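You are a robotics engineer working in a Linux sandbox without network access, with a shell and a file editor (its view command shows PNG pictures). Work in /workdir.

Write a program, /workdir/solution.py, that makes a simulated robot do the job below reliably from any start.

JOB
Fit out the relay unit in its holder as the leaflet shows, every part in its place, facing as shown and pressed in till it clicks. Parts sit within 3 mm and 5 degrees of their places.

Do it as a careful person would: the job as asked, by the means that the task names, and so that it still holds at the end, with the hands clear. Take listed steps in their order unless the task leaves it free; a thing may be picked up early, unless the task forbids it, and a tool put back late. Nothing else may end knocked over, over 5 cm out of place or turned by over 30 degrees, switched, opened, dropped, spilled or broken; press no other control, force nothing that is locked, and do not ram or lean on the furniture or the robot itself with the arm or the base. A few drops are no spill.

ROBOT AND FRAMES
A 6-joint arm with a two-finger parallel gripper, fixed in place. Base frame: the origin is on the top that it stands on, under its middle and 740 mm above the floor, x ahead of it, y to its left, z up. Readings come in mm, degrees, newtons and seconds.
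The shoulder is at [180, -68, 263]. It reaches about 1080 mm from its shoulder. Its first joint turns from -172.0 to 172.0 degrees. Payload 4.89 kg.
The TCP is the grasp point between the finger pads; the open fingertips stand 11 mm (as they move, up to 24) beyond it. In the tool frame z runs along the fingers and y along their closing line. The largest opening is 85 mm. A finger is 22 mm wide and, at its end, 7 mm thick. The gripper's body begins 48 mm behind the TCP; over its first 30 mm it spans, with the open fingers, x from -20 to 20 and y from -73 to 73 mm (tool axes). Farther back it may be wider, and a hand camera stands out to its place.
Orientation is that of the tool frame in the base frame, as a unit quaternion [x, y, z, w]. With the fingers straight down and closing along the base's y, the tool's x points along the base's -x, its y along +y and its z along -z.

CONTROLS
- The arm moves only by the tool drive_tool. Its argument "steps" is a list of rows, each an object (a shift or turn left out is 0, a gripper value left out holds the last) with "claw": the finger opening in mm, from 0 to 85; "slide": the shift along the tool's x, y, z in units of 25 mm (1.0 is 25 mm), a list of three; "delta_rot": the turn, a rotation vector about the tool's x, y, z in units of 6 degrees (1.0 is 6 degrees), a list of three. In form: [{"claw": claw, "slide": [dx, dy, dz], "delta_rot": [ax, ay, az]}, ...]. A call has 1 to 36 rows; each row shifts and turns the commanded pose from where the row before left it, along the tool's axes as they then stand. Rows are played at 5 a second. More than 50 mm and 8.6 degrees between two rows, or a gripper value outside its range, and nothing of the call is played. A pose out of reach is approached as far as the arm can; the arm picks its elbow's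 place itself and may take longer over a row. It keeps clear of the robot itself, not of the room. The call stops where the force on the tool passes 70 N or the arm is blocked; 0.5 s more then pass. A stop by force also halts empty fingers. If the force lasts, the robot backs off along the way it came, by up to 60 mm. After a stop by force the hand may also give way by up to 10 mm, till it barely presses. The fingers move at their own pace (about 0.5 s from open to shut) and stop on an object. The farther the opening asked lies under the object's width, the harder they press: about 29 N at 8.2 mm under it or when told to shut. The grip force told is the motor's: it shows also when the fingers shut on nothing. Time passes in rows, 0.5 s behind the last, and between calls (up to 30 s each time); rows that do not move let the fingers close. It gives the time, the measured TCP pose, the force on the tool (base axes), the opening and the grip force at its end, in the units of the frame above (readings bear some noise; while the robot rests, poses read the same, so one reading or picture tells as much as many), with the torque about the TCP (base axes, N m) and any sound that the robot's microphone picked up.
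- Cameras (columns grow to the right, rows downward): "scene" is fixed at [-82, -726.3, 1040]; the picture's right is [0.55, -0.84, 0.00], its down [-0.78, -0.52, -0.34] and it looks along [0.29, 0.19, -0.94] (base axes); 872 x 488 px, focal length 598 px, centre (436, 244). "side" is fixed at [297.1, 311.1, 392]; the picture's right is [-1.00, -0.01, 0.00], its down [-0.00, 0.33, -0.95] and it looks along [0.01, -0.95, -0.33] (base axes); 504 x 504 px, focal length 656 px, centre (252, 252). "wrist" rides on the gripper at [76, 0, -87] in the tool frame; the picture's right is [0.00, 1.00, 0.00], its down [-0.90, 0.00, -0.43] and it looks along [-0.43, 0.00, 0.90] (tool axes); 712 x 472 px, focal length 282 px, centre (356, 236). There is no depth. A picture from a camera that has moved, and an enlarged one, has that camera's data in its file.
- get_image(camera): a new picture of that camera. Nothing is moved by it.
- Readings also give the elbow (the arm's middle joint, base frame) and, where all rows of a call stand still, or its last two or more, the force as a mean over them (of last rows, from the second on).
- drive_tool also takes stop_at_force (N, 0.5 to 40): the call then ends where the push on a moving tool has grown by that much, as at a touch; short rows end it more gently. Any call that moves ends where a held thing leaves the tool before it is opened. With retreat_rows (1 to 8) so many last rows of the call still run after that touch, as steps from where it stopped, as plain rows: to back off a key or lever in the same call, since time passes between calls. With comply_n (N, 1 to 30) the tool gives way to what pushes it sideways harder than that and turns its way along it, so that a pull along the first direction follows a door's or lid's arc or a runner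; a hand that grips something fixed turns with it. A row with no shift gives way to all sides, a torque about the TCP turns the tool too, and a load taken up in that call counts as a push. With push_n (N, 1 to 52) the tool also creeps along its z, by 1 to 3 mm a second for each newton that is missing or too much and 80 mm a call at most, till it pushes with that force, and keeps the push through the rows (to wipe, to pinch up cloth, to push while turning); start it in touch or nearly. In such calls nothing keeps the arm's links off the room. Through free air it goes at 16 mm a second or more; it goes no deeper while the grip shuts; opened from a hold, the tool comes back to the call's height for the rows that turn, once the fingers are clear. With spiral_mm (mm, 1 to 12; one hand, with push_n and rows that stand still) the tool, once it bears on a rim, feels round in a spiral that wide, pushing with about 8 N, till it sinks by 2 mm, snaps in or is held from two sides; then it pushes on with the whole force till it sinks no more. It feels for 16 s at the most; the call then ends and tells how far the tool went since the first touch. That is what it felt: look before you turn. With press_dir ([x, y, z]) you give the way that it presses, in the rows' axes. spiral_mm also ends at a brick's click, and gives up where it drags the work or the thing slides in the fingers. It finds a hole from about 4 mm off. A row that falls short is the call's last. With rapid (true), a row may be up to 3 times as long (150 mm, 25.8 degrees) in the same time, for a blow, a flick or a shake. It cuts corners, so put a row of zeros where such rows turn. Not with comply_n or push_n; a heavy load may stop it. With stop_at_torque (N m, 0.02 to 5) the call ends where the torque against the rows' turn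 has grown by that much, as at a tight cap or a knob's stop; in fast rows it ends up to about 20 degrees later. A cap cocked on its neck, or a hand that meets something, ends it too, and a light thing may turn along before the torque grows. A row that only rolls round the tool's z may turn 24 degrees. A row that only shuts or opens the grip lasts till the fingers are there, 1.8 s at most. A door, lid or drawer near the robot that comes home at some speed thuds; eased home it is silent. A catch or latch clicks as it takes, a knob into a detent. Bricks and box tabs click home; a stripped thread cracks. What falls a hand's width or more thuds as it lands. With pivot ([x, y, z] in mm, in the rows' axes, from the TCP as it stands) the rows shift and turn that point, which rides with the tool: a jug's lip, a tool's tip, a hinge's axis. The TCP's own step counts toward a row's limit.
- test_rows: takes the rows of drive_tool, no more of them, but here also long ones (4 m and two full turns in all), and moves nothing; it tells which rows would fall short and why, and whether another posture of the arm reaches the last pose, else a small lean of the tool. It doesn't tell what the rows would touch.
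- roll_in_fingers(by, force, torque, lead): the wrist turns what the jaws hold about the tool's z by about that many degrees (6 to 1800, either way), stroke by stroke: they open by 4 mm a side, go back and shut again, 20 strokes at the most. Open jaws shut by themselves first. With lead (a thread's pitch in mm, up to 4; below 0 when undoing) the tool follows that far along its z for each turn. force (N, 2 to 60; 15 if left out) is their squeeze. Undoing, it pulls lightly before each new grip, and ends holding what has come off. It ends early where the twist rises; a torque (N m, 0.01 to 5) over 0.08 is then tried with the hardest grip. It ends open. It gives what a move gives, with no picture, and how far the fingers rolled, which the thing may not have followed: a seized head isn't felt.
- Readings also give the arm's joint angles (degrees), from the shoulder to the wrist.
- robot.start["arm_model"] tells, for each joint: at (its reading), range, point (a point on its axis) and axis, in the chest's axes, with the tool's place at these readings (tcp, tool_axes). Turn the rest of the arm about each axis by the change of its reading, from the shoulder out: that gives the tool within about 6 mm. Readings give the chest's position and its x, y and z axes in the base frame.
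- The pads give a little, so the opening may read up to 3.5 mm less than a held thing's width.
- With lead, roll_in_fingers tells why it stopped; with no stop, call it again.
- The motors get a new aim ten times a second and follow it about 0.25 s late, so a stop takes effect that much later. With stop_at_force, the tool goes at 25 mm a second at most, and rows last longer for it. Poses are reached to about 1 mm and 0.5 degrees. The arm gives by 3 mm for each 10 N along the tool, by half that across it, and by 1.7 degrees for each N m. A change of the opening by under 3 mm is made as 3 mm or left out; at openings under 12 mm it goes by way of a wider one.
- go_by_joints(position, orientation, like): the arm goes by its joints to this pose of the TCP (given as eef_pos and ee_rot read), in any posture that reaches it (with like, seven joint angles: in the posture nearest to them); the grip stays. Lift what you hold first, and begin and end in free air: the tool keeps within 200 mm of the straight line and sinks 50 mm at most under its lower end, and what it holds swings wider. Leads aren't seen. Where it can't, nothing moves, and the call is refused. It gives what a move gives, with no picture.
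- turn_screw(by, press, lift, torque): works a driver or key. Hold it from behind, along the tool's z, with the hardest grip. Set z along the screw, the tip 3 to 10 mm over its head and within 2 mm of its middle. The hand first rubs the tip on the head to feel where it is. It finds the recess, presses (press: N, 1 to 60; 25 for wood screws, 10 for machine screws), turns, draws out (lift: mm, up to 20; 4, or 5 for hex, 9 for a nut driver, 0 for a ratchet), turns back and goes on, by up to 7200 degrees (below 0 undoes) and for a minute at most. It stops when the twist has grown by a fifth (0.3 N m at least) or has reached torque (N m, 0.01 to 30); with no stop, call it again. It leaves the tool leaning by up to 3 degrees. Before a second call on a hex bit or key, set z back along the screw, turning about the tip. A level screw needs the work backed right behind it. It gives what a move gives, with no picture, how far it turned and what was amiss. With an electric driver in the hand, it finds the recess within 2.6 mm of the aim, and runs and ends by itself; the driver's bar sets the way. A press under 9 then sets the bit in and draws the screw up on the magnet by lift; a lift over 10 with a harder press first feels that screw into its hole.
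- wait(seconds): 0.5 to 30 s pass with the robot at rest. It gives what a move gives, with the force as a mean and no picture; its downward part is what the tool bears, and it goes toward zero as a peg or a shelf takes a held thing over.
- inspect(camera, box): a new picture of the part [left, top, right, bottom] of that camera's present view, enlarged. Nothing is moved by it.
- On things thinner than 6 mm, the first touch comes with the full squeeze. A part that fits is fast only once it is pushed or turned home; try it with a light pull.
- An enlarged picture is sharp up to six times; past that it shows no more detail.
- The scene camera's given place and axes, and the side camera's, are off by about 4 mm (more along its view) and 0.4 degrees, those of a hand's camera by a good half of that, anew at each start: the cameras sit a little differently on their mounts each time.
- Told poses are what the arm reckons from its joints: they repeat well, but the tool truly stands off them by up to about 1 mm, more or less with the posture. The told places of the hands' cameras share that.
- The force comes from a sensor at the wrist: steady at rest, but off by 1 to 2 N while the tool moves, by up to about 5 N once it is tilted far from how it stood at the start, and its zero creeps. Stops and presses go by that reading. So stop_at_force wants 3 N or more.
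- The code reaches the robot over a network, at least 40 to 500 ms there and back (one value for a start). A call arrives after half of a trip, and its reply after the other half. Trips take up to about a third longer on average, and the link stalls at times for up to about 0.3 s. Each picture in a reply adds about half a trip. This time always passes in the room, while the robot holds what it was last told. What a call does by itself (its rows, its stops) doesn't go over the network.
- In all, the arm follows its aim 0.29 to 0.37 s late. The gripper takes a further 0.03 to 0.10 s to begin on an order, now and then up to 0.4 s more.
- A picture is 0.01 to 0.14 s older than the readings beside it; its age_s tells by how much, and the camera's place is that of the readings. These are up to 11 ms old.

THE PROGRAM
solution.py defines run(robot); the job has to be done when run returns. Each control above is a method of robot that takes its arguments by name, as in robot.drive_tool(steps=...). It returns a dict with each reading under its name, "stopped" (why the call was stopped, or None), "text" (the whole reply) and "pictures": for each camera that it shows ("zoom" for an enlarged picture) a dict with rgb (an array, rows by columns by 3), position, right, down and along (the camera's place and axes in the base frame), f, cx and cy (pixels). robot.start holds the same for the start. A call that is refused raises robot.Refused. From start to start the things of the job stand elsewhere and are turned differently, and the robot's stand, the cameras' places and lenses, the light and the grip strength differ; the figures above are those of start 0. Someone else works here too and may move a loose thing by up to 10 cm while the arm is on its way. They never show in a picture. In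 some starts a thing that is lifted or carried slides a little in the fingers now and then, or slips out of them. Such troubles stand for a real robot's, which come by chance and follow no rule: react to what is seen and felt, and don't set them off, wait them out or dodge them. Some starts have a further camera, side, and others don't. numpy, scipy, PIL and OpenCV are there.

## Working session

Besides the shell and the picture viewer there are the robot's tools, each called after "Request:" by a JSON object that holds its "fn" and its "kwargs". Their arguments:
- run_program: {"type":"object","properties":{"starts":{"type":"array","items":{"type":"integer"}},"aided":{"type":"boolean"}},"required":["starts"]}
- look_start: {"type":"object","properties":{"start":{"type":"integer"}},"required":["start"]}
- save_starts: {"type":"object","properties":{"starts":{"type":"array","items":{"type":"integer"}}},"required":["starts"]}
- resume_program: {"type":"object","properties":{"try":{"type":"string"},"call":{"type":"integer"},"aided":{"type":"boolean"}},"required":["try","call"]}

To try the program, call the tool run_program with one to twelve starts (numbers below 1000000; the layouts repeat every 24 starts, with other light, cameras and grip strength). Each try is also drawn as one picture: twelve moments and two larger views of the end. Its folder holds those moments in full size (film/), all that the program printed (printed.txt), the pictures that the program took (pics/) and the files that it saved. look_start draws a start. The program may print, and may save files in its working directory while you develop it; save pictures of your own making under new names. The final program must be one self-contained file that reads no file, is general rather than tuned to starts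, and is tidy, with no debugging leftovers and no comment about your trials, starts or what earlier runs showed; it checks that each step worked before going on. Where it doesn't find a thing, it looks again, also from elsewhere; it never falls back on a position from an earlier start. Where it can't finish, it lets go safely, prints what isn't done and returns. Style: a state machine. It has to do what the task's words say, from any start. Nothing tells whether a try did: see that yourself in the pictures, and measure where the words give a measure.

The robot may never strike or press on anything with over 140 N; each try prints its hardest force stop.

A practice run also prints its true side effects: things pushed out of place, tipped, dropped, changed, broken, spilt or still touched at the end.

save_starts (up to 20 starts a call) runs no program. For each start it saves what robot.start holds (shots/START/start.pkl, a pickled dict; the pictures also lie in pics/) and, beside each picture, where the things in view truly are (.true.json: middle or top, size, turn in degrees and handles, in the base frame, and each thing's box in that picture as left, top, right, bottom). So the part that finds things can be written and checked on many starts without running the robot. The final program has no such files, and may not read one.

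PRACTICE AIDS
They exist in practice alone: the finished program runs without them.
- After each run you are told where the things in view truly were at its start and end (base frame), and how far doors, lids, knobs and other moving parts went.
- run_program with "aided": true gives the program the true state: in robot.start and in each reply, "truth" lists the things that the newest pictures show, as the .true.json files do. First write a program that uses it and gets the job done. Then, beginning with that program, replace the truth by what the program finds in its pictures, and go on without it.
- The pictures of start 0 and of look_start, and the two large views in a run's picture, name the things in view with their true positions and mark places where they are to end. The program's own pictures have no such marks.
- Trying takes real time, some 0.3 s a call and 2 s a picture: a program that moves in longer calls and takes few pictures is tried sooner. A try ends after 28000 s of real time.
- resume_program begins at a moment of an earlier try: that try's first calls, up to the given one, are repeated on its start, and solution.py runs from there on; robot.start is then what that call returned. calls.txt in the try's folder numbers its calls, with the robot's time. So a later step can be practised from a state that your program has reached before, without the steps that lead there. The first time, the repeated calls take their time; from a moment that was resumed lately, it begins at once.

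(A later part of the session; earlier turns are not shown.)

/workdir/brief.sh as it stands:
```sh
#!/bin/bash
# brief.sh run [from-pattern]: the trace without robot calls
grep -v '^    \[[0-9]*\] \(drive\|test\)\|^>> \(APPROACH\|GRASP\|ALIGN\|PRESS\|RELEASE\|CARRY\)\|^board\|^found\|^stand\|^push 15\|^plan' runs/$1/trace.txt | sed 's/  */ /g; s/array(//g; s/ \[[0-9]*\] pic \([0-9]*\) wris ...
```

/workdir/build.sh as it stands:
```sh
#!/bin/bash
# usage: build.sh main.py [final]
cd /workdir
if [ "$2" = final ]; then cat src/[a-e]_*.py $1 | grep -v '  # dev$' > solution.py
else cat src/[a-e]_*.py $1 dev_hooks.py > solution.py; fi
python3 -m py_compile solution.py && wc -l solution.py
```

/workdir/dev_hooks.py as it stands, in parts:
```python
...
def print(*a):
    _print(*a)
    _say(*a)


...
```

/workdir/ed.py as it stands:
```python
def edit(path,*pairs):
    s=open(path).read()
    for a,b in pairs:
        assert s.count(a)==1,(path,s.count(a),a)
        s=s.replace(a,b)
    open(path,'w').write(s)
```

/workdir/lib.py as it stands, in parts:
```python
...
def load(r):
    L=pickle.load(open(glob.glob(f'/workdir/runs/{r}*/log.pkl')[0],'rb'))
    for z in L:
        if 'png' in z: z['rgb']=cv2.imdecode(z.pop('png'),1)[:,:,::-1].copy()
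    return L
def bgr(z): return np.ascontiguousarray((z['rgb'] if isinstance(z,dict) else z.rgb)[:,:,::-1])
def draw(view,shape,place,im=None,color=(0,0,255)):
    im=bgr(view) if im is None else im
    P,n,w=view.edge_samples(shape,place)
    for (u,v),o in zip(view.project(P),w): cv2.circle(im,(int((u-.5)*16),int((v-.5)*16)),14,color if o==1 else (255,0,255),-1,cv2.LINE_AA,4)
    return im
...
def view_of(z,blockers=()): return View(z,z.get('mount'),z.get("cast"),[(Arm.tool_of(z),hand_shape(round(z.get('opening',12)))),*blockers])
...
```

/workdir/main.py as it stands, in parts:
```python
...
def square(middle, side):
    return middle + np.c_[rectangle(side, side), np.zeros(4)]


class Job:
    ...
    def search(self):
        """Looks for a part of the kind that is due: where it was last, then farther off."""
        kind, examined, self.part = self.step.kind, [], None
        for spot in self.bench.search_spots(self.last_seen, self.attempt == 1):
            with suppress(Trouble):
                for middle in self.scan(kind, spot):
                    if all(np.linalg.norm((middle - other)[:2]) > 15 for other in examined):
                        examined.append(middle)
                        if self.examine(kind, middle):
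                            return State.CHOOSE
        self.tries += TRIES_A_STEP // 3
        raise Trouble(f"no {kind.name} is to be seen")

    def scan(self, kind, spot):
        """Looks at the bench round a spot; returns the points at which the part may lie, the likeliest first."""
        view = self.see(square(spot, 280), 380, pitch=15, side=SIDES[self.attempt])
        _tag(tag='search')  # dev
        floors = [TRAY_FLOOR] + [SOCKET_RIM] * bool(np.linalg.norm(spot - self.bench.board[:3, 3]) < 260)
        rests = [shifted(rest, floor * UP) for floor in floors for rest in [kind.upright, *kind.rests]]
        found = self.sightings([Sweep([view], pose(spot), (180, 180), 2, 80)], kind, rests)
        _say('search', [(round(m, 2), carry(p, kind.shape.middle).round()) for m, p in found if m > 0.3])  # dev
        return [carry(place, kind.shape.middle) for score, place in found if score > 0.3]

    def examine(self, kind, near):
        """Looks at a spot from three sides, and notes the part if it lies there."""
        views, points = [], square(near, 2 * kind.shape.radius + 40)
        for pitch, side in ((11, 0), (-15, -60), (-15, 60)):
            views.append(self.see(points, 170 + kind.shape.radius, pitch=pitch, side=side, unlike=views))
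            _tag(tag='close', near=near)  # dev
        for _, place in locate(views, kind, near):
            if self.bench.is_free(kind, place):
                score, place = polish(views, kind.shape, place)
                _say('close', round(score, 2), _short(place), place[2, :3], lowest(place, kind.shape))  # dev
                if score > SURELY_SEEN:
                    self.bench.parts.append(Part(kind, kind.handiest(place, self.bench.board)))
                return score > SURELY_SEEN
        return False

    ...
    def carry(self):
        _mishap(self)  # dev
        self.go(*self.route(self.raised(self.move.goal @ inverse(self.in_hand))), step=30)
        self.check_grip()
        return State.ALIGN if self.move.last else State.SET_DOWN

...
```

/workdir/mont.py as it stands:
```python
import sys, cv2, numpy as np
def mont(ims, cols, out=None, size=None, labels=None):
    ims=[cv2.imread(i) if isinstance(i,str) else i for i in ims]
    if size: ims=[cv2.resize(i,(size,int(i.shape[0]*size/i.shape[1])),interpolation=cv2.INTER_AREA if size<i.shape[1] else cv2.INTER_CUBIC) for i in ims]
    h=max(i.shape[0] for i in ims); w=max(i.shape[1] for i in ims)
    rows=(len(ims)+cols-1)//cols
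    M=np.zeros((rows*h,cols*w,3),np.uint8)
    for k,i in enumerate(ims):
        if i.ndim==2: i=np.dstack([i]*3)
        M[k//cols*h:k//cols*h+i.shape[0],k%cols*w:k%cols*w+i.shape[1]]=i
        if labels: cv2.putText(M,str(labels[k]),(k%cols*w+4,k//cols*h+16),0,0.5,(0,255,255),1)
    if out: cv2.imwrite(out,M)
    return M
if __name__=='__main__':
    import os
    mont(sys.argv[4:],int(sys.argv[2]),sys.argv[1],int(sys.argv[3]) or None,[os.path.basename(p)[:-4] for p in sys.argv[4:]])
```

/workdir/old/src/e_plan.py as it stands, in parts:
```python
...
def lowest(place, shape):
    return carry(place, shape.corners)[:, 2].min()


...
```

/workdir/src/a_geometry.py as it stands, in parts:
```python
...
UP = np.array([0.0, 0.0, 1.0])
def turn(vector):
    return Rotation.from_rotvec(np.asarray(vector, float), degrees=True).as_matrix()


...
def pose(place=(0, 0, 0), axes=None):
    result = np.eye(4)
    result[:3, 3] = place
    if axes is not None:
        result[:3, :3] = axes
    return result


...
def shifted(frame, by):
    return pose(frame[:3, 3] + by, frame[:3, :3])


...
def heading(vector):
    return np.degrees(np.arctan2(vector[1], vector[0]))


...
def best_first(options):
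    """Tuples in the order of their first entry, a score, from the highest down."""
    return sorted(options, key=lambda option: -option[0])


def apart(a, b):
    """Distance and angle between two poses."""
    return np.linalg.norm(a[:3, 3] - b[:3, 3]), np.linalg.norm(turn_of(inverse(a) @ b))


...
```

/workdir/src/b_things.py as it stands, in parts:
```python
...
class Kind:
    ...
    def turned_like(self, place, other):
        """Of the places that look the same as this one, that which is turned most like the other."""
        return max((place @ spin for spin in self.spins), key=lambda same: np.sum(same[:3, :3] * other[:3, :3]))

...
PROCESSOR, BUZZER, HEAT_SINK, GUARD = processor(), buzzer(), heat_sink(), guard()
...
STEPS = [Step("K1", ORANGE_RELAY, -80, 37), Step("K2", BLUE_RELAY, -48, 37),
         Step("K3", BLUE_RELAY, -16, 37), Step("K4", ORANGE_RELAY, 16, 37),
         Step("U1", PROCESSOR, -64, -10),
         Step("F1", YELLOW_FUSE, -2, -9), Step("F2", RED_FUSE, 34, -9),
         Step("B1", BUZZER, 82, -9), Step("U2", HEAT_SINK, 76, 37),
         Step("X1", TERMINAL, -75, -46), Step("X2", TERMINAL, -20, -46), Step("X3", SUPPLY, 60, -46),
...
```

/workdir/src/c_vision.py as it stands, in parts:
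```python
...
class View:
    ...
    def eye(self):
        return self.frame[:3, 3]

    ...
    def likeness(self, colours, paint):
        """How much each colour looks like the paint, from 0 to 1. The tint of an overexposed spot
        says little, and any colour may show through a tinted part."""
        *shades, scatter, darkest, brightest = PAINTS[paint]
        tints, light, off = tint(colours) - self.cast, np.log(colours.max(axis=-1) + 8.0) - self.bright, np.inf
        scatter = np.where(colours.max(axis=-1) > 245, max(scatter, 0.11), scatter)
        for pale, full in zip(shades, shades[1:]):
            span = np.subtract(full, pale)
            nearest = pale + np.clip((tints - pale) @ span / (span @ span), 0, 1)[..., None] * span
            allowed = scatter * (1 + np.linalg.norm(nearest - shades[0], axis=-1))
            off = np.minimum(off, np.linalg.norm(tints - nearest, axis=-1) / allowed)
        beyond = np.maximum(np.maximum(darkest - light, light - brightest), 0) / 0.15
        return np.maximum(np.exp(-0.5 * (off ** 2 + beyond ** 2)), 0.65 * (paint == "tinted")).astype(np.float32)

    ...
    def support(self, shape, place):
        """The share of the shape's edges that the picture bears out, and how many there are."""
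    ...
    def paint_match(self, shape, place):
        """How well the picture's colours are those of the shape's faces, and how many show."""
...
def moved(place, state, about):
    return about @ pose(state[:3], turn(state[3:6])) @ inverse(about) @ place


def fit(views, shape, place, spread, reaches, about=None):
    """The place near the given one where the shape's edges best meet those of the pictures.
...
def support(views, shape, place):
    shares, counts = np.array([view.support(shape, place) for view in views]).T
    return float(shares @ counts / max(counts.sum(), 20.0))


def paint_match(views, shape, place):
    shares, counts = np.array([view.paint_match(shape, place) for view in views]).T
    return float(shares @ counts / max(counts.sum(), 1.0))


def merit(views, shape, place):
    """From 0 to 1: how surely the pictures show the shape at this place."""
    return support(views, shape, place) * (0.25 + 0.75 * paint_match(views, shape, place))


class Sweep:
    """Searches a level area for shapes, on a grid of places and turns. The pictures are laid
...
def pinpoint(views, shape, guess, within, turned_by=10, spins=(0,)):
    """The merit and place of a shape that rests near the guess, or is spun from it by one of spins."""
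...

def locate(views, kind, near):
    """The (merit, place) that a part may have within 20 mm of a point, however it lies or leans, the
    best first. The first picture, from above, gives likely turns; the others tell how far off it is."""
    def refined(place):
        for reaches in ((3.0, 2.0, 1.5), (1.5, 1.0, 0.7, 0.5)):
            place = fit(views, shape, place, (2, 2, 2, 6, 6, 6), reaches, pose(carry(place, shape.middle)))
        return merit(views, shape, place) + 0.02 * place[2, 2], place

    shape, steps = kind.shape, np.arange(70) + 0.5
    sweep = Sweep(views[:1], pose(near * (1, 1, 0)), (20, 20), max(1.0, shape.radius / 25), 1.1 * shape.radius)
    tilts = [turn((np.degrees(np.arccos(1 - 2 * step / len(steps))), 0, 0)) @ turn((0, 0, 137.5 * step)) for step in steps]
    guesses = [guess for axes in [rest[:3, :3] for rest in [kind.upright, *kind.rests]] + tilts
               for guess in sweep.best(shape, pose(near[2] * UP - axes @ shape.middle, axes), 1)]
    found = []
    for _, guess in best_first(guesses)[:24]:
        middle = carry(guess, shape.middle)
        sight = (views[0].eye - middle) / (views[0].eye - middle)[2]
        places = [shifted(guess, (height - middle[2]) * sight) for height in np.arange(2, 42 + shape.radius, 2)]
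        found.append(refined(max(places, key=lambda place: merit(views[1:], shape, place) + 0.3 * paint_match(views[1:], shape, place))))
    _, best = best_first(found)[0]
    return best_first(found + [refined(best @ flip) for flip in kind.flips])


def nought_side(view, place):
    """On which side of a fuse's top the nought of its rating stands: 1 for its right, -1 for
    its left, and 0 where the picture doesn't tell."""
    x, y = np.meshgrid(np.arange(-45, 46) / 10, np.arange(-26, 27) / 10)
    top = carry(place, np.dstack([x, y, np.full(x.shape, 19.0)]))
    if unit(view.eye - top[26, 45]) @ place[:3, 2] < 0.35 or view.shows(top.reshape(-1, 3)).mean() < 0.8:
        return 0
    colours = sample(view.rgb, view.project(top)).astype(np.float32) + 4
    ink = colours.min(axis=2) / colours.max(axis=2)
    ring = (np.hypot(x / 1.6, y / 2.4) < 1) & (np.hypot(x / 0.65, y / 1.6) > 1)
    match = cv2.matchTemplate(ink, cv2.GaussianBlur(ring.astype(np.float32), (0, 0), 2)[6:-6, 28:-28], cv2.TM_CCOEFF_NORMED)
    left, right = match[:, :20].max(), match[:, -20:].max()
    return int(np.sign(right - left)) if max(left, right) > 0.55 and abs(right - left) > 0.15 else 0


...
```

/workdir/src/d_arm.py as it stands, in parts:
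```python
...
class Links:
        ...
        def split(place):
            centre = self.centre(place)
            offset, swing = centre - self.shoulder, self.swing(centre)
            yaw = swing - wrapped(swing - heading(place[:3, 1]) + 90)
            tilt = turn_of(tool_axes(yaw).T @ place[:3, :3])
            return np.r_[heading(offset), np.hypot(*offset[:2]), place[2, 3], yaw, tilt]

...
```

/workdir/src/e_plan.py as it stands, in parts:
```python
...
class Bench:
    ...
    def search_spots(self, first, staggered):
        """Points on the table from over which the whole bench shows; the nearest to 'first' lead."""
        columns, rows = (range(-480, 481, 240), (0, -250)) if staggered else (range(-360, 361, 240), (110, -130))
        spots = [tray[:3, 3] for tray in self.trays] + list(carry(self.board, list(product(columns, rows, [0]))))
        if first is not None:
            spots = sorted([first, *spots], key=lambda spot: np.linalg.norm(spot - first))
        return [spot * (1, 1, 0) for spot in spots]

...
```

```bash
cd /workdir; ./brief.sh 035_start107 175 | tac | sed '/MISHAP/q' | tac | sed 's/search \[\(.\{90\}\).*/search \1/' | sed -n '5,14p'; grep -n -A8 'Trouble in SURVEY' runs/035_start104/trace.txt | head -14 | cut -c1-250; grep -B12 -m1 'Trouble in SURVEY' runs/035_start104/trace.txt | cut -c1-200 | head -8; grep 'drive_tool' runs/035_start104/trace.txt | tail -3 | cut -c1-200; python3 - <<'E'
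from lib import *
A=load('035_start104'); B=load('035_start107')
p=pose([349.63,-428.88,29.12],turn([31.01,115.04,116.62]))
ims=[bgr(A[103])]+[draw(view_of(A[i]),GUARD.shape,p) for i in (104,105)]+[bgr(B[i]) for i in (100,101,107)]
mont(ims,3,'v/a.png',560,'103 104 105 b100 b101 b107'.split())
E
```

```text
>> SEARCH rails
#100 search (0.68, [ 349., -433., 70.])), (0.68, [ 349., -433., 70.])), (0.65, [ 345., -431., 21.])), 
#101 #102 #103 close 0.33 [ 350.77 -423.01 46.37 -138.23 -109.54 4.02] [ 0. -0.08 -1. ] 11.921259445063434
#104 #105 #106 close 0.24 [ 275.71 -455.6 55.53 70.09 4.12 -6.49] [-0.12 0.93 0.34] 26.92502238079069
#107 search (0.64, [ 344., -430., 20.])), (0.59, [ 345., -430., 20.])), (0.59, [ 345., -430., 20.])), 
#108 #109 #110 close 0.33 [ 361.61 -455.81 43.53 65.45 -79.59 -79.07] [-0.03 1. -0.03] 17.871278681429665
#111 #112 #113 close 0.22 [ 474.51 -601.06 76.11 37.64 32.93 86.16] [0.06 0.71 0.71] 56.6115420529685
#114 search (0.53, [ 346., -431., 20.])), (0.53, [ 346., -431., 20.])), (0.43, [ 337., -383., 70.])), 
#115 #116 #117 close 0.34 [ 366.14 -402.48 53.01 56.02 -76.22 -77.7 ] [0.08 0.99 0.08] 25.49605704986904
#118 search (0.41, [ 200., -507., 93.])), (0.41, [ 201., -507., 93.])), (0.38, [ 204., -457., 26.])), 
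1217:Trouble in SURVEY: no way to a viewpoint
1218->> SURVEY rails
1219:Trouble in SURVEY: no way to a viewpoint
1220->> SURVEY rails
1221:Trouble in SURVEY: no way to a viewpoint
1222->> SURVEY rails
1223:Trouble in SURVEY: no way to a viewpoint
1224->> SURVEY rails
1225:Trouble in SURVEY: no way to a viewpoint
1226->> SURVEY rails
1227:Trouble in SURVEY: no way to a viewpoint
1228->> SURVEY rails
1229:Trouble in SURVEY: no way to a viewpoint
1230->> SURVEY rails
    [791] drive_tool 36  t2237.3 p[-197.0, 83.3, 149.9] F[-0.3, 0.1, 2.4] op0.0/26.7  (6.5s)
    [792] drive_tool 8  t2239.7 p[-129.9, -136.5, 152.2] F[-0.5, 0.1, 3.4] op0.0/26.9  (2.3s)
    [793] pic 217 wrist f597 (1.2s)
    [794] test_rows 34  tNone pNone FNone opNone/None would fall short: row 29, 30, 31, 32, 33, 34 (row 29: the arm would meet the robot's body; (1.4s)
    [796] test_rows 32  tNone pNone FNone opNone/None would fall short: row 29, 30, 31, 32 (row 29: the arm would meet the robot's body; short b (1.0s)
    [798] test_rows 35  tNone pNone FNone opNone/None would fall short: row 31, 32, 33, 34, 35 (row 31: the arm would meet the robot's body; sho (0.9s)
    [799] test_rows 19  tNone pNone FNone opNone/None would fall short: row 6, 7, 8, 9, 10, 11, 12, 13, 14, 15, 16, 17, 18, 19 (row 6: the arm w (2.3s)
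    [802] test_rows 20  tNone pNone FNone opNone/None would fall short: row 16, 17, 18, 19, 20 (row 16: the arm would meet the robot's body; sho (1.0s)
    [791] drive_tool 36  t2237.3 p[-197.0, 83.3, 149.9] F[-0.3, 0.1, 2.4] op0.0/26.7  (6.5s)
    [792] drive_tool 8  t2239.7 p[-129.9, -136.5, 152.2] F[-0.5, 0.1, 3.4] op0.0/26.9  (2.3s)
    [814] drive_tool 2  t2247.1 p[-129.7, -136.4, 177.8] F[-0.5, -0.5, 2.8] op0.0/26.8  (3.6s)
```

View /workdir/v/a.png

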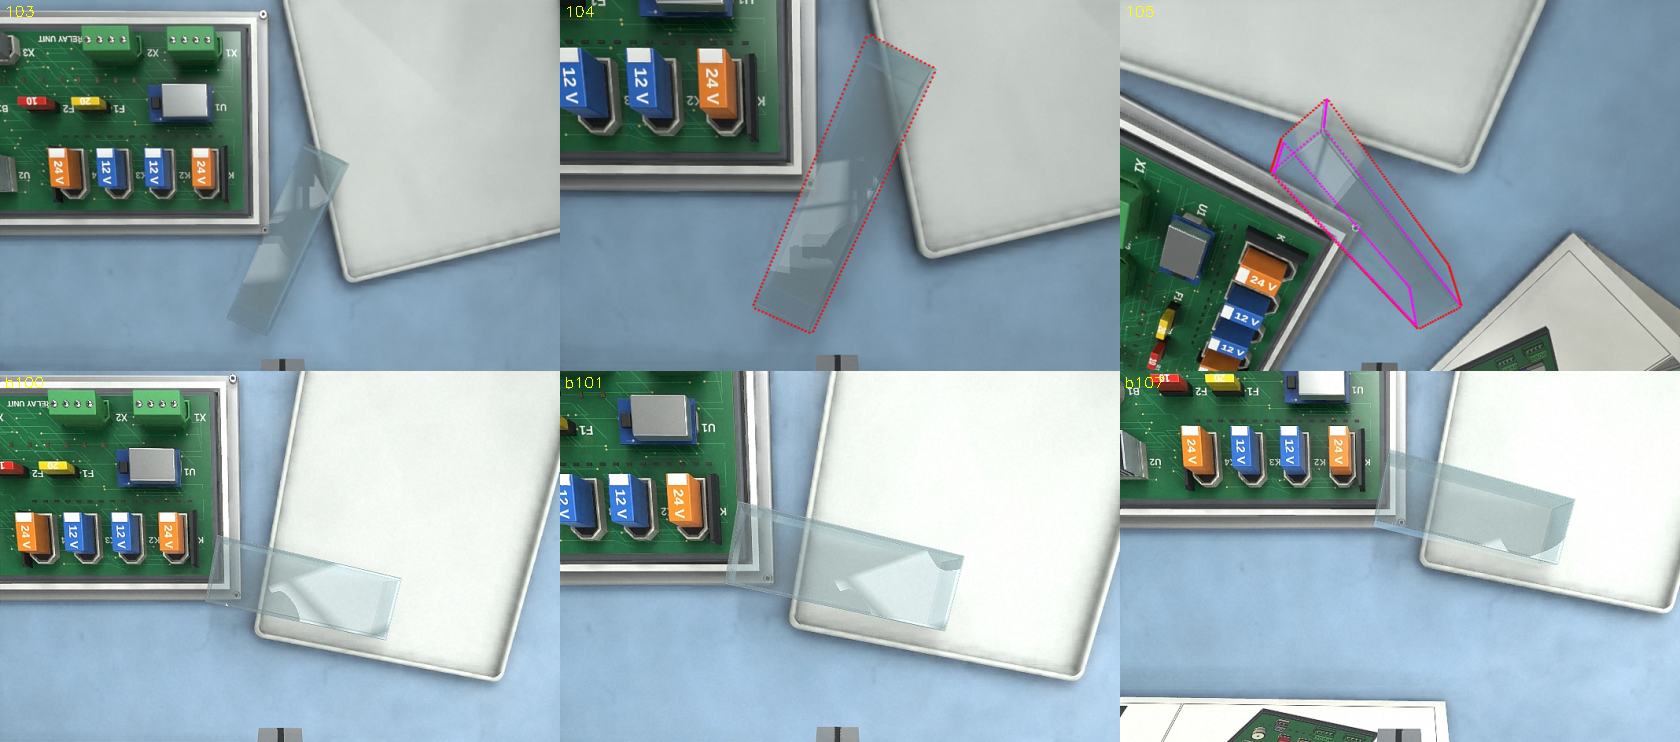

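```bash
cd /workdir; cat > /tmp/e3.py <<'E'
from ed import edit
s=open('src/c_vision.py').read()
a=s.index('def locate('); b=s.index('def nought_side')
s=s[:a]+'''def locate(views, kind, near):
    """The (merit, place) that a part may have within 20 mm of a point on its floor, however it lies or
    leans, the best first. The first picture, from above, gives likely turns; the others tell its height."""
    def refined(place):
        for reaches in ((3.0, 2.0, 1.5), (1.5, 1.0, 0.7, 0.5)):
            place = fit(views, shape, place, (2, 2, 2, 6, 6, 6), reaches, pose(carry(place, shape.middle)))
        return merit(views, shape, place) + 0.02 * place[2, 2], place

    def lifted(place, by):
        sight = views[0].eye - carry(place, shape.middle)
        return shifted(place, by * sight / sight[2])

    shape, steps, guesses, found = kind.shape, np.arange(70) + 0.5, [], []
    sweep = Sweep(views[:1], pose(near * (1, 1, 0)), (20, 20), max(1.0, shape.radius / 25), 1.1 * shape.radius)
    tilts = [turn((np.degrees(np.arccos(1 - 2 * step / len(steps))), 0, 0)) @ turn((0, 0, 137.5 * step)) for step in steps]
    for axes in [rest[:3, :3] for rest in [kind.upright, *kind.rests]] + tilts:
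        centred = pose(-axes @ shape.middle, axes)
        guesses += sweep.best(shape, shifted(centred, (near[2] - lowest(centred, shape)) * UP), 1)
    for _, guess in best_first(guesses)[:24]:
        places = [lifted(guess, height - lowest(guess, shape)) for height in range(-2, 50, 2)]
        found.append(refined(max(places, key=lambda place: merit(views[1:], shape, place) + 0.3 * paint_match(views[1:], shape, place))))
    leans = np.degrees(5 / shape.radius) * np.kron([[-2], [-1], [1], [2]], np.eye(3)[:2])
    for _ in range(3):
        _, best = best_first(found)[0]
        others = [moved(best, np.r_[0, 0, 0, lean], pose(carry(best, shape.middle), turn((0, 0, heading(best[:3, 0]))))) for lean in leans]
        found += [refined(lifted(place, by)) for place in others for by in (-6, 0, 6)] + [refined(best @ flip) for flip in kind.flips]
    return best_first(found)


'''+s[b:]
open('src/c_vision.py','w').write(s)
edit('main.py',
('''        """Looks at the bench round a spot; returns the points at which the part may lie, the likeliest first."""''',
 '''        """Looks at the bench round a spot; returns the points on which the part may lie, the likeliest first."""'''),
('''        return [carry(place, kind.shape.middle) for score, place in found if score > 0.3]''',
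 '''        return [np.r_[carry(place, kind.shape.middle)[:2], lowest(place, kind.shape)] for score, place in found if score > 0.3]'''),
('''square(near, 2 * kind.shape.radius + 40)''','''square(near + 10 * UP, 2 * kind.shape.radius + 40)'''),
('''                for middle in self.scan(kind, spot):
                    if all(np.linalg.norm((middle - other)[:2]) > 15 for other in examined):
                        examined.append(middle)
                        if self.examine(kind, middle):''','''                for near in self.scan(kind, spot):
                    if all(np.linalg.norm((near - other)[:2]) > 15 for other in examined):
                        examined.append(near)
                        if self.examine(kind, near):'''))
edit('src/e_plan.py',
('''        return [spot * (1, 1, 0) for spot in spots]''','''        return [spot * (1, 1, 0) for spot in spots if np.hypot(*(spot - self.links.shoulder)[:2]) > 200]'''))
E
PYTHONPATH=. python3 /tmp/e3.py; cat > t53.py <<'E'
from lib import *
import sys
from multiprocessing import Pool
cv2.setNumThreads(1)
K={s.name:s.kind for s in STEPS}; KN={k.name:k for k in K.values()}
def views_at(L,i):
    d=L[i]['bench']; bl=[(d['board']@s.seat,s.kind.shape) for s in STEPS if s.name in d['fitted']]+[(p,KN[n].shape) for n,p in d['parts']]
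    return [view_of(z,bl) for z in L[i:i+3]]
def one(a):
    r,i,floor=a; L=load(r); kind=K[L[i]['step']]; V=views_at(L,i); t=time.time()
    f=locate(V,kind,np.r_[L[i]['near'][:2],floor]); m,p=f[0]
    return f"{r} {i} {kind.name} merit {m:.2f} sup {support(V,kind.shape,p):.2f} paint {paint_match(V,kind.shape,p):.2f} mid {carry(p,kind.shape.middle).round()} up {p[2,:3].round(2)} low {lowest(p,kind.shape):.1f} {time.time()-t:.0f}s"
if __name__=='__main__':
    for l in Pool(2).map(one,[('035_start104',104,4),('035_start104',174,4),('035_start107',101,4),('035_start107',101,27),('035_start107',108,4),('035_start107',104,27),('035_start107',111,4),('034_start40',92,4),('034_start40',14,4),('034_start180',14,4)]): print(l)
E
python3 t53.py
```

```text
035_start104 104 relay guard merit 0.49 sup 0.63 paint 0.69 mid [ 357. -414.   30.] up [ 0.12  0.99 -0.  ] low -0.0 49s
035_start104 174 relay guard merit 0.51 sup 0.66 paint 0.69 mid [ 357. -414.   30.] up [ 0.12 -0.99 -0.01] low 0.1 49s
035_start107 101 relay guard merit 0.68 sup 0.77 paint 0.80 mid [ 346. -431.   27.] up [0.12 0.   0.99] low 3.3 52s
035_start107 101 relay guard merit 0.69 sup 0.78 paint 0.80 mid [ 346. -431.   28.] up [-0.11 -0.    0.99] low 4.1 44s
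035_start107 108 relay guard merit 0.68 sup 0.77 paint 0.82 mid [ 346. -431.   27.] up [0.12 0.01 0.99] low 2.4 55s
035_start107 104 relay guard merit 0.36 sup 0.46 paint 0.68 mid [ 278. -472.    4.] up [0.   0.09 1.  ] low -14.0 57s
035_start107 111 relay guard merit 0.33 sup 0.42 paint 0.66 mid [ 489. -621.  109.] up [ 0.65 -0.12  0.75] low 51.2 50s
034_start40 92 buzzer merit 0.68 sup 0.86 paint 0.73 mid [ 100. -546.   12.] up [-0.99  0.17 -0.  ] low 0.5 34s
034_start40 14 red fuse merit 0.74 sup 0.89 paint 0.78 mid [ 249. -688.   10.] up [-1. -0. -0.] low 0.4 31s
034_start180 14 red fuse merit 0.88 sup 0.95 paint 0.91 mid [685. 179.   2.] up [-0.02  1.    0.01] low -0.9 27s
```

```bash
cd /workdir; cat > /tmp/e4.py <<'E'
from ed import edit
edit('src/c_vision.py',
('''    for _ in range(3):
        _, best = best_first(found)[0]
        others''','''    score = -1.0
    while best_first(found)[0][0] > score + 0.02:
        score, best = best_first(found)[0]
        others'''),
('''0.65 * (paint == "tinted")''','''0.9 * (paint == "tinted")'''))
E
PYTHONPATH=. python3 /tmp/e4.py; python3 t53.py | cut -c1-140; cat > t54.py <<'E'
from lib import *
from multiprocessing import Pool
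cv2.setNumThreads(1)
def one(r):
    L=load(r+'/../'+r); i=[i for i,z in enumerate(L) if 'bench' in z and z['bench']['parts']][0]; d=L[i]['bench']
    true=[p for n,p in d['parts'] if n=='relay guard'][0]; T=[];F=[]
    for z,tray in zip(L[i-2:i],d['trays']):
        v=view_of(z); sw=Sweep([v],tray,(105,130),2,75)
        for k,(sc,rough) in enumerate(sw.best(GUARD.shape,pose(4*UP),4)):
            m,p=pinpoint([v],GUARD.shape,rough,9,spins=(0,180))
            (T if apart(GUARD.turned_like(p,true),true)[0]<3 else F).append((round(m,2),round(sc,2),k))
    return r,max(T,default=None),max(F)
if __name__=='__main__':
    for a in Pool(2).map(one,[r.split('/')[1] for r in sorted(glob.glob('runs/031_*')+glob.glob('runs/030_*'))]): print(a)
E
python3 t54.py
```

```text
035_start104 104 relay guard merit 0.59 sup 0.63 paint 0.91 mid [ 357. -414.   30.] up [ 0.12  0.99 -0.  ] low -0.0 34s
035_start104 174 relay guard merit 0.61 sup 0.65 paint 0.91 mid [ 357. -414.   30.] up [ 0.12 -0.99 -0.01] low -0.1 26s
035_start107 101 relay guard merit 0.75 sup 0.77 paint 0.92 mid [ 346. -431.   27.] up [0.12 0.   0.99] low 3.4 34s
035_start107 101 relay guard merit 0.76 sup 0.78 paint 0.92 mid [ 346. -431.   28.] up [-0.11 -0.    0.99] low 4.1 31s
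035_start107 108 relay guard merit 0.74 sup 0.77 paint 0.92 mid [ 346. -431.   27.] up [-0.12 -0.01  0.99] low 2.4 32s
035_start107 104 relay guard merit 0.43 sup 0.44 paint 0.90 mid [ 278. -474.   10.] up [0.   0.2  0.98] low -10.3 35s
035_start107 111 relay guard merit 0.38 sup 0.41 paint 0.90 mid [ 486. -607.  104.] up [0.93 0.18 0.33] low 33.0 34s
034_start40 92 buzzer merit 0.68 sup 0.86 paint 0.73 mid [ 100. -546.   12.] up [-0.99  0.17 -0.  ] low 0.5 21s
034_start40 14 red fuse merit 0.74 sup 0.89 paint 0.78 mid [ 249. -688.   10.] up [-1. -0. -0.] low 0.4 19s
034_start180 14 red fuse merit 0.88 sup 0.95 paint 0.91 mid [685. 179.   2.] up [-0.02  1.    0.01] low -0.9 20s
('030_start128', (0.85, 0.73, 0), (0.45, 0.59, 2))
('030_start149', (0.88, 0.71, 0), (0.45, 0.61, 1))
('030_start190', (0.86, 0.78, 0), (0.41, 0.6, 1))
('031_start101', (0.81, 0.7, 0), (0.42, 0.61, 1))
('031_start126', (0.87, 0.83, 0), (0.44, 0.6, 1))
('031_start139', (0.7, 0.76, 0), (0.39, 0.6, 1))
('031_start147', (0.83, 0.67, 0), (0.46, 0.6, 1))
('031_start158', (0.83, 0.74, 0), (0.43, 0.61, 1))
('031_start164', (0.82, 0.8, 0), (0.44, 0.58, 2))
('031_start175', (0.88, 0.76, 0), (0.45, 0.57, 2))
('031_start180', (0.77, 0.65, 0), (0.42, 0.62, 2))
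('031_start183', (0.85, 0.77, 0), (0.44, 0.62, 2))
('031_start186', (0.81, 0.71, 0), (0.4, 0.58, 3))
('031_start192', (0.81, 0.74, 0), (0.42, 0.6, 1))
('031_start40', (0.84, 0.82, 0), (0.4, 0.58, 3))
```

```bash
cd /workdir; cat > /tmp/e5.py <<'E'
from ed import edit
edit('src/c_vision.py',
('''0.9 * (paint == "tinted")''','''0.65 * (paint == "tinted")'''),
('''    """From 0 to 1: how surely the pictures show the shape at this place."""
    return support(views, shape, place) * (0.25 + 0.75 * paint_match(views, shape, place))''',
'''    """From 0 to 1: how surely the pictures show the shape at this place. A tinted one goes by its edges alone."""
    colour = 1.0 if shape.solids[0].paint == "tinted" else paint_match(views, shape, place)
    return support(views, shape, place) * (0.25 + 0.75 * colour)'''))
E
PYTHONPATH=. python3 /tmp/e5.py; ./build.sh main.py; echo "_DROPS=['rails']; _FIRST=['K1','K2','K3','K4','rails']; _UPTO=5; _SEED=12" >> solution.py
```

```text
2011 solution.py
```

Request:
{"fn": "run_program", "kwargs": {"starts": [104,107,105,108,111,114], "aided": true}}

```text
start 104: the program ran to its end; ended at 4253 s after 1169 calls; force stops 0; side effects: none; picture: runs/036_start104/film.png
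truly, at the start (base frame, mm): power relay middle [184.0, -360.0, 18.0], turned -70.0 degrees; power relay middle [163.0, -272.0, 18.0], turned -86.0 degrees; power relay middle [252.0, -343.0, 18.0], turned -62.0 degrees; power relay middle [231.0, -256.0, 18.0], turned -81.0 degrees; blade fuse middle [145.0, -806.0, 17.0], turned -90.0 degrees; blade fuse middle [145.0, -856.0, 17.0], turned -90.0 degrees; terminal block middle [203.0, -786.0, 16.0], turned -82.0 degrees; terminal block middle [203.0, -876.0, 16.0], turned -96.0 degrees; supply block middle [258.0, -786.0, 16.0], turned -98.0 degrees; processor module middle [258.0, -871.0, 13.0], turned -85.0 degrees; heat sink middle [310.0, -786.0, 17.0], turned -78.0 degrees; buzzer middle [310.0, -871.0, 14.0], turned -90.0 degrees; relay guard middle [316.0, -281.0, 21.0], turned -74.0 degrees; relay unit middle [273.0, -550.0, 18.0], turned -90.0 degrees
truly, at the end (base frame, mm): power relay middle [309.0, -470.0, 34.0], turned -90.0 degrees; power relay middle [309.0, -534.0, 34.0], turned -90.0 degrees; power relay middle [309.0, -503.0, 34.0], turned -90.0 degrees; power relay middle [309.0, -566.0, 34.0], turned -90.0 degrees; blade fuse middle [145.0, -806.0, 17.0], turned -90.0 degrees; blade fuse middle [145.0, -856.0, 17.0], turned -90.0 degrees; terminal block middle [203.0, -786.0, 16.0], turned -82.0 degrees; terminal block middle [203.0, -876.0, 16.0], turned -96.0 degrees; supply block middle [258.0, -786.0, 16.0], turned -98.0 degrees; processor module middle [258.0, -871.0, 13.0], turned -85.0 degrees; heat sink middle [310.0, -786.0, 17.0], turned -78.0 degrees; buzzer middle [310.0, -871.0, 14.0], turned -90.0 degrees; relay guard middle [421.0, -626.0, 23.0], turned 54.0 degrees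; leaflet middle [582.0, -574.0, 133.0], turned -94.0 degrees; relay unit middle [273.0, -550.0, 18.0], turned -90.0 degrees; relay kit tray middle [246.0, -298.0, 6.0], turned -76.0 degrees
Trouble in GRASP: the blue relay isn't between the fingers
Trouble in CARRY: the relay guard slipped from the fingers
Trouble in ALIGN: the arm fell short
Trouble in RELEASE: the relay guard doesn't stand in its socket
Trouble in GRASP: the relay guard isn't between the fingers
Trouble in APPROACH: the relay guard isn't where it was
Trouble in SEARCH: no relay guard is to be seen
Trouble in GRASP: the relay guard isn't between the fingers
Trouble in ALIGN: the arm fell short
Trouble in ALIGN: the arm fell short
Trouble in TAMP: the relay guard doesn't click in
Trouble in APPROACH: the relay guard isn't where it was
Trouble in APPROACH: the relay guard isn't where it was
Not done: relay guard at rails, processor module at U1, yellow fuse at F1, red fuse at F2, buzzer at B1, heat sink at U2, terminal block at X1, terminal block at X2, supply block at X3

start 107: the program ran to its end; ended at 299 s after 149 calls; force stops 0; side effects: none; picture: runs/036_start107/film.png
truly, at the start (base frame, mm): power relay middle [194.0, -375.0, 18.0], turned -95.0 degrees; power relay middle [211.0, -287.0, 18.0], turned -111.0 degrees; power relay middle [263.0, -389.0, 18.0], turned -87.0 degrees; power relay middle [280.0, -300.0, 18.0], turned -106.0 degrees; blade fuse middle [224.0, -843.0, 17.0], turned -96.0 degrees; blade fuse middle [219.0, -893.0, 17.0], turned -96.0 degrees; terminal block middle [284.0, -829.0, 16.0], turned -88.0 degrees; terminal block middle [275.0, -919.0, 16.0], turned -102.0 degrees; supply block middle [339.0, -835.0, 16.0], turned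 -104.0 degrees; processor module middle [330.0, -919.0, 13.0], turned -91.0 degrees; heat sink middle [390.0, -840.0, 17.0], turned -84.0 degrees; buzzer middle [382.0, -924.0, 14.0], turned -96.0 degrees; relay guard middle [347.0, -359.0, 21.0], turned -99.0 degrees; relay kit tray middle [276.0, -345.0, 6.0], turned -101.0 degrees; relay unit middle [273.0, -600.0, 18.0], turned -90.0 degrees
truly, at the end (base frame, mm): power relay middle [310.0, -520.0, 34.0], turned -90.0 degrees; power relay middle [310.0, -584.0, 34.0], turned -90.0 degrees; power relay middle [310.0, -552.0, 34.0], turned -90.0 degrees; power relay middle [310.0, -616.0, 34.0], turned -90.0 degrees; blade fuse middle [224.0, -843.0, 17.0], turned -96.0 degrees; blade fuse middle [219.0, -893.0, 17.0], turned -96.0 degrees; terminal block middle [284.0, -829.0, 16.0], turned -88.0 degrees; terminal block middle [275.0, -919.0, 16.0], turned -102.0 degrees; supply block middle [339.0, -835.0, 16.0], turned -104.0 degrees; processor module middle [330.0, -919.0, 13.0], turned -91.0 degrees; heat sink middle [390.0, -840.0, 17.0], turned -84.0 degrees; buzzer middle [382.0, -924.0, 14.0], turned -96.0 degrees; relay guard middle [310.0, -568.0, 36.0], turned -90.0 degrees; relay unit middle [274.0, -600.0, 18.0], turned -90.0 degrees; relay kit tray middle [276.0, -345.0, 6.0], turned -101.0 degrees; leaflet middle [581.0, -655.0, 133.0], turned -91.0 degrees
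Trouble in CARRY: the relay guard slipped from the fingers

start 105: the program ran to its end; ended at 349 s after 158 calls; force stops 0; side effects: none; picture: runs/036_start105/film.png
truly, at the start (base frame, mm): power relay middle [169.0, -335.0, 18.0], turned -74.0 degrees; power relay middle [153.0, -246.0, 18.0], turned -90.0 degrees; power relay middle [238.0, -322.0, 18.0], turned -66.0 degrees; power relay middle [222.0, -233.0, 18.0], turned -85.0 degrees; blade fuse middle [221.0, -815.0, 17.0], turned -108.0 degrees; blade fuse middle [205.0, -862.0, 17.0], turned -108.0 degrees; terminal block middle [282.0, -814.0, 16.0], turned -100.0 degrees; terminal block middle [254.0, -899.0, 16.0], turned -114.0 degrees; supply block middle [334.0, -831.0, 16.0], turned -116.0 degrees; processor module middle [308.0, -912.0, 13.0], turned -103.0 degrees; heat sink middle [383.0, -847.0, 17.0], turned -96.0 degrees; buzzer middle [357.0, -928.0, 14.0], turned -108.0 degrees; relay guard middle [305.0, -264.0, 21.0], turned -78.0 degrees; fuse stand middle [213.0, -838.0, 9.0], turned -108.0 degrees
truly, at the end (base frame, mm): power relay middle [309.0, -470.0, 34.0], turned -90.0 degrees; power relay middle [309.0, -534.0, 34.0], turned -90.0 degrees; power relay middle [309.0, -502.0, 34.0], turned -90.0 degrees; power relay middle [309.0, -566.0, 34.0], turned -90.0 degrees; blade fuse middle [221.0, -815.0, 17.0], turned -108.0 degrees; blade fuse middle [205.0, -862.0, 17.0], turned -108.0 degrees; terminal block middle [282.0, -814.0, 16.0], turned -100.0 degrees; terminal block middle [254.0, -899.0, 16.0], turned -114.0 degrees; supply block middle [334.0, -831.0, 16.0], turned -116.0 degrees; processor module middle [308.0, -912.0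, 13.0], turned -103.0 degrees; heat sink middle [383.0, -847.0, 17.0], turned -96.0 degrees; buzzer middle [357.0, -928.0, 14.0], turned -108.0 degrees; relay guard middle [309.0, -518.0, 36.0], turned -90.0 degrees; relay unit middle [273.0, -550.0, 18.0], turned -90.0 degrees; leaflet middle [565.0, -453.0, 133.0], turned -90.0 degrees; relay kit tray middle [235.0, -277.0, 6.0], turned -80.0 degrees
Trouble in CARRY: the relay guard slipped from the fingers

start 108: the program ran to its end; ended at 3530 s after 976 calls; force stops 0; side effects: none; picture: runs/036_start108/film.png
truly, at the start (base frame, mm): power relay middle [321.0, 182.0, 18.0], turned 18.0 degrees; power relay middle [233.0, 163.0, 18.0], turned 2.0 degrees; power relay middle [306.0, 251.0, 18.0], turned 26.0 degrees; power relay middle [218.0, 231.0, 18.0], turned 7.0 degrees; blade fuse middle [853.0, 156.0, 17.0], turned 12.0 degrees; blade fuse middle [902.0, 166.0, 17.0], turned 12.0 degrees; terminal block middle [822.0, 209.0, 16.0], turned 20.0 degrees; terminal block middle [910.0, 227.0, 16.0], turned 6.0 degrees; supply block middle [810.0, 263.0, 16.0], turned 4.0 degrees; processor module middle [894.0, 280.0, 13.0], turned 17.0 degrees; heat sink middle [800.0, 314.0, 17.0], turned 24.0 degrees; buzzer middle [883.0, 331.0, 14.0], turned 12.0 degrees; relay guard middle [246.0, 316.0, 21.0], turned 14.0 degrees; relay unit middle [550.0, 273.0, 18.0], turned 0.0 degrees
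truly, at the end (base frame, mm): power relay middle [471.0, 310.0, 34.0], turned 0.0 degrees; power relay middle [535.0, 310.0, 34.0], turned 0.0 degrees; power relay middle [503.0, 310.0, 34.0], turned 0.0 degrees; power relay middle [567.0, 310.0, 34.0], turned 1.0 degrees; blade fuse middle [853.0, 156.0, 17.0], turned 12.0 degrees; blade fuse middle [902.0, 166.0, 17.0], turned 12.0 degrees; terminal block middle [822.0, 209.0, 16.0], turned 20.0 degrees; terminal block middle [910.0, 227.0, 16.0], turned 6.0 degrees; supply block middle [810.0, 263.0, 16.0], turned 4.0 degrees; processor module middle [894.0, 280.0, 13.0], turned 17.0 degrees; heat sink middle [800.0, 314.0, 17.0], turned 24.0 degrees; buzzer middle [883.0, 331.0, 14.0], turned 12.0 degrees; relay guard middle [517.0, 311.0, 64.0], turned 0.0 degrees; relay kit tray middle [261.0, 246.0, 6.0], turned 12.0 degrees; relay unit middle [551.0, 274.0, 18.0], turned 0.0 degrees; scrap tray middle [-100.0, 228.0, 13.0], turned 0.0 degrees
Trouble in CARRY: the relay guard slipped from the fingers
Trouble in ALIGN: the arm fell short
Trouble in ALIGN: the arm fell short
Trouble in RELEASE: the relay guard doesn't stand in its socket
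Trouble in APPROACH: the relay guard isn't where it was
Trouble in SEARCH: no relay guard is to be seen
Trouble in GRASP: the relay guard isn't between the fingers
Trouble in SEARCH: no relay guard is to be seen
Not done: relay guard at rails, processor module at U1, yellow fuse at F1, red fuse at F2, buzzer at B1, heat sink at U2, terminal block at X1, terminal block at X2, supply block at X3

start 111: the program ran to its end; ended at 329 s after 158 calls; force stops 0; side effects: none; picture: runs/036_start111/film.png
truly, at the start (base frame, mm): power relay middle [200.0, -329.0, 18.0], turned -84.0 degrees; power relay middle [199.0, -239.0, 18.0], turned -100.0 degrees; power relay middle [270.0, -328.0, 18.0], turned -76.0 degrees; power relay middle [269.0, -238.0, 18.0], turned -95.0 degrees; blade fuse middle [193.0, -780.0, 17.0], turned -100.0 degrees; blade fuse middle [185.0, -829.0, 17.0], turned -100.0 degrees; terminal block middle [254.0, -770.0, 16.0], turned -92.0 degrees; terminal block middle [239.0, -859.0, 16.0], turned -106.0 degrees; supply block middle [308.0, -779.0, 16.0], turned -108.0 degrees; processor module middle [294.0, -863.0, 13.0], turned -95.0 degrees; heat sink middle [359.0, -788.0, 17.0], turned -88.0 degrees; buzzer middle [345.0, -872.0, 14.0], turned -100.0 degrees; relay guard middle [346.0, -283.0, 21.0], turned -88.0 degrees; relay unit middle [273.0, -550.0, 18.0], turned -90.0 degrees; fuse stand middle [189.0, -805.0, 9.0], turned -100.0 degrees
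truly, at the end (base frame, mm): power relay middle [309.0, -470.0, 34.0], turned -90.0 degrees; power relay middle [309.0, -534.0, 34.0], turned -91.0 degrees; power relay middle [309.0, -502.0, 34.0], turned -90.0 degrees; power relay middle [309.0, -566.0, 34.0], turned -90.0 degrees; blade fuse middle [193.0, -780.0, 17.0], turned -100.0 degrees; blade fuse middle [185.0, -829.0, 17.0], turned -100.0 degrees; terminal block middle [254.0, -770.0, 16.0], turned -92.0 degrees; terminal block middle [239.0, -859.0, 16.0], turned -106.0 degrees; supply block middle [308.0, -779.0, 16.0], turned -108.0 degrees; processor module middle [294.0, -863.0, 13.0], turned -95.0 degrees; heat sink middle [359.0, -788.0, 17.0], turned -88.0 degrees; buzzer middle [345.0, -872.0, 14.0], turned -100.0 degrees; relay guard middle [309.0, -518.0, 36.0], turned 90.0 degrees; relay unit middle [273.0, -550.0, 18.0], turned -90.0 degrees; relay kit tray middle [274.0, -283.0, 6.0], turned -90.0 degrees; leaflet middle [569.0, -653.0, 133.0], turned -91.0 degrees
Trouble in CARRY: the relay guard slipped from the fingers

start 114: the program ran to its end; ended at 3836 s after 1085 calls; force stops 0; side effects: none; picture: runs/036_start114/film.png
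truly, at the start (base frame, mm): power relay middle [177.0, -329.0, 18.0], turned -84.0 degrees; power relay middle [177.0, -239.0, 18.0], turned -100.0 degrees; power relay middle [247.0, -329.0, 18.0], turned -76.0 degrees; power relay middle [247.0, -239.0, 18.0], turned -95.0 degrees; blade fuse middle [111.0, -767.0, 17.0], turned -122.0 degrees; blade fuse middle [85.0, -809.0, 17.0], turned -122.0 degrees; terminal block middle [171.0, -781.0, 16.0], turned -114.0 degrees; terminal block middle [123.0, -857.0, 16.0], turned -128.0 degrees; supply block middle [218.0, -810.0, 16.0], turned -130.0 degrees; processor module middle [172.0, -882.0, 13.0], turned -117.0 degrees; heat sink middle [262.0, -838.0, 17.0], turned -110.0 degrees; buzzer middle [216.0, -910.0, 14.0], turned -122.0 degrees; relay guard middle [324.0, -284.0, 21.0], turned -88.0 degrees; relay unit middle [273.0, -550.0, 18.0], turned -90.0 degrees; leaflet middle [553.0, -431.0, 133.0], turned -88.0 degrees; relay kit tray middle [252.0, -284.0, 6.0], turned -90.0 degrees
truly, at the end (base frame, mm): power relay middle [309.0, -470.0, 34.0], turned -91.0 degrees; power relay middle [309.0, -535.0, 34.0], turned -90.0 degrees; power relay middle [309.0, -502.0, 34.0], turned -90.0 degrees; power relay middle [309.0, -567.0, 34.0], turned -90.0 degrees; blade fuse middle [97.0, -756.0, 17.0], turned -120.0 degrees; blade fuse middle [72.0, -800.0, 17.0], turned -122.0 degrees; terminal block middle [171.0, -781.0, 16.0], turned -114.0 degrees; terminal block middle [123.0, -857.0, 16.0], turned -128.0 degrees; supply block middle [218.0, -810.0, 16.0], turned -130.0 degrees; processor module middle [172.0, -882.0, 13.0], turned -117.0 degrees; heat sink middle [262.0, -838.0, 17.0], turned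 -110.0 degrees; buzzer middle [216.0, -910.0, 14.0], turned -122.0 degrees; relay guard middle [408.0, -432.0, 17.0], turned -94.0 degrees; leaflet middle [553.0, -431.0, 133.0], turned -88.0 degrees; relay kit tray middle [252.0, -284.0, 6.0], turned -90.0 degrees; scrap tray middle [228.0, 100.0, 13.0], turned -90.0 degrees
Trouble in CARRY: the relay guard slipped from the fingers
Trouble in SEARCH: no relay guard is to be seen
Trouble in GRASP: the grip on the relay guard is amiss
Trouble in SEARCH: no relay guard is to be seen
Trouble in APPROACH: the relay guard isn't where it was
Trouble in SEARCH: no relay guard is to be seen
Not done: relay guard at rails, processor module at U1, yellow fuse at F1, red fuse at F2, buzzer at B1, heat sink at U2, terminal block at X1, terminal block at X2, supply block at X3
```

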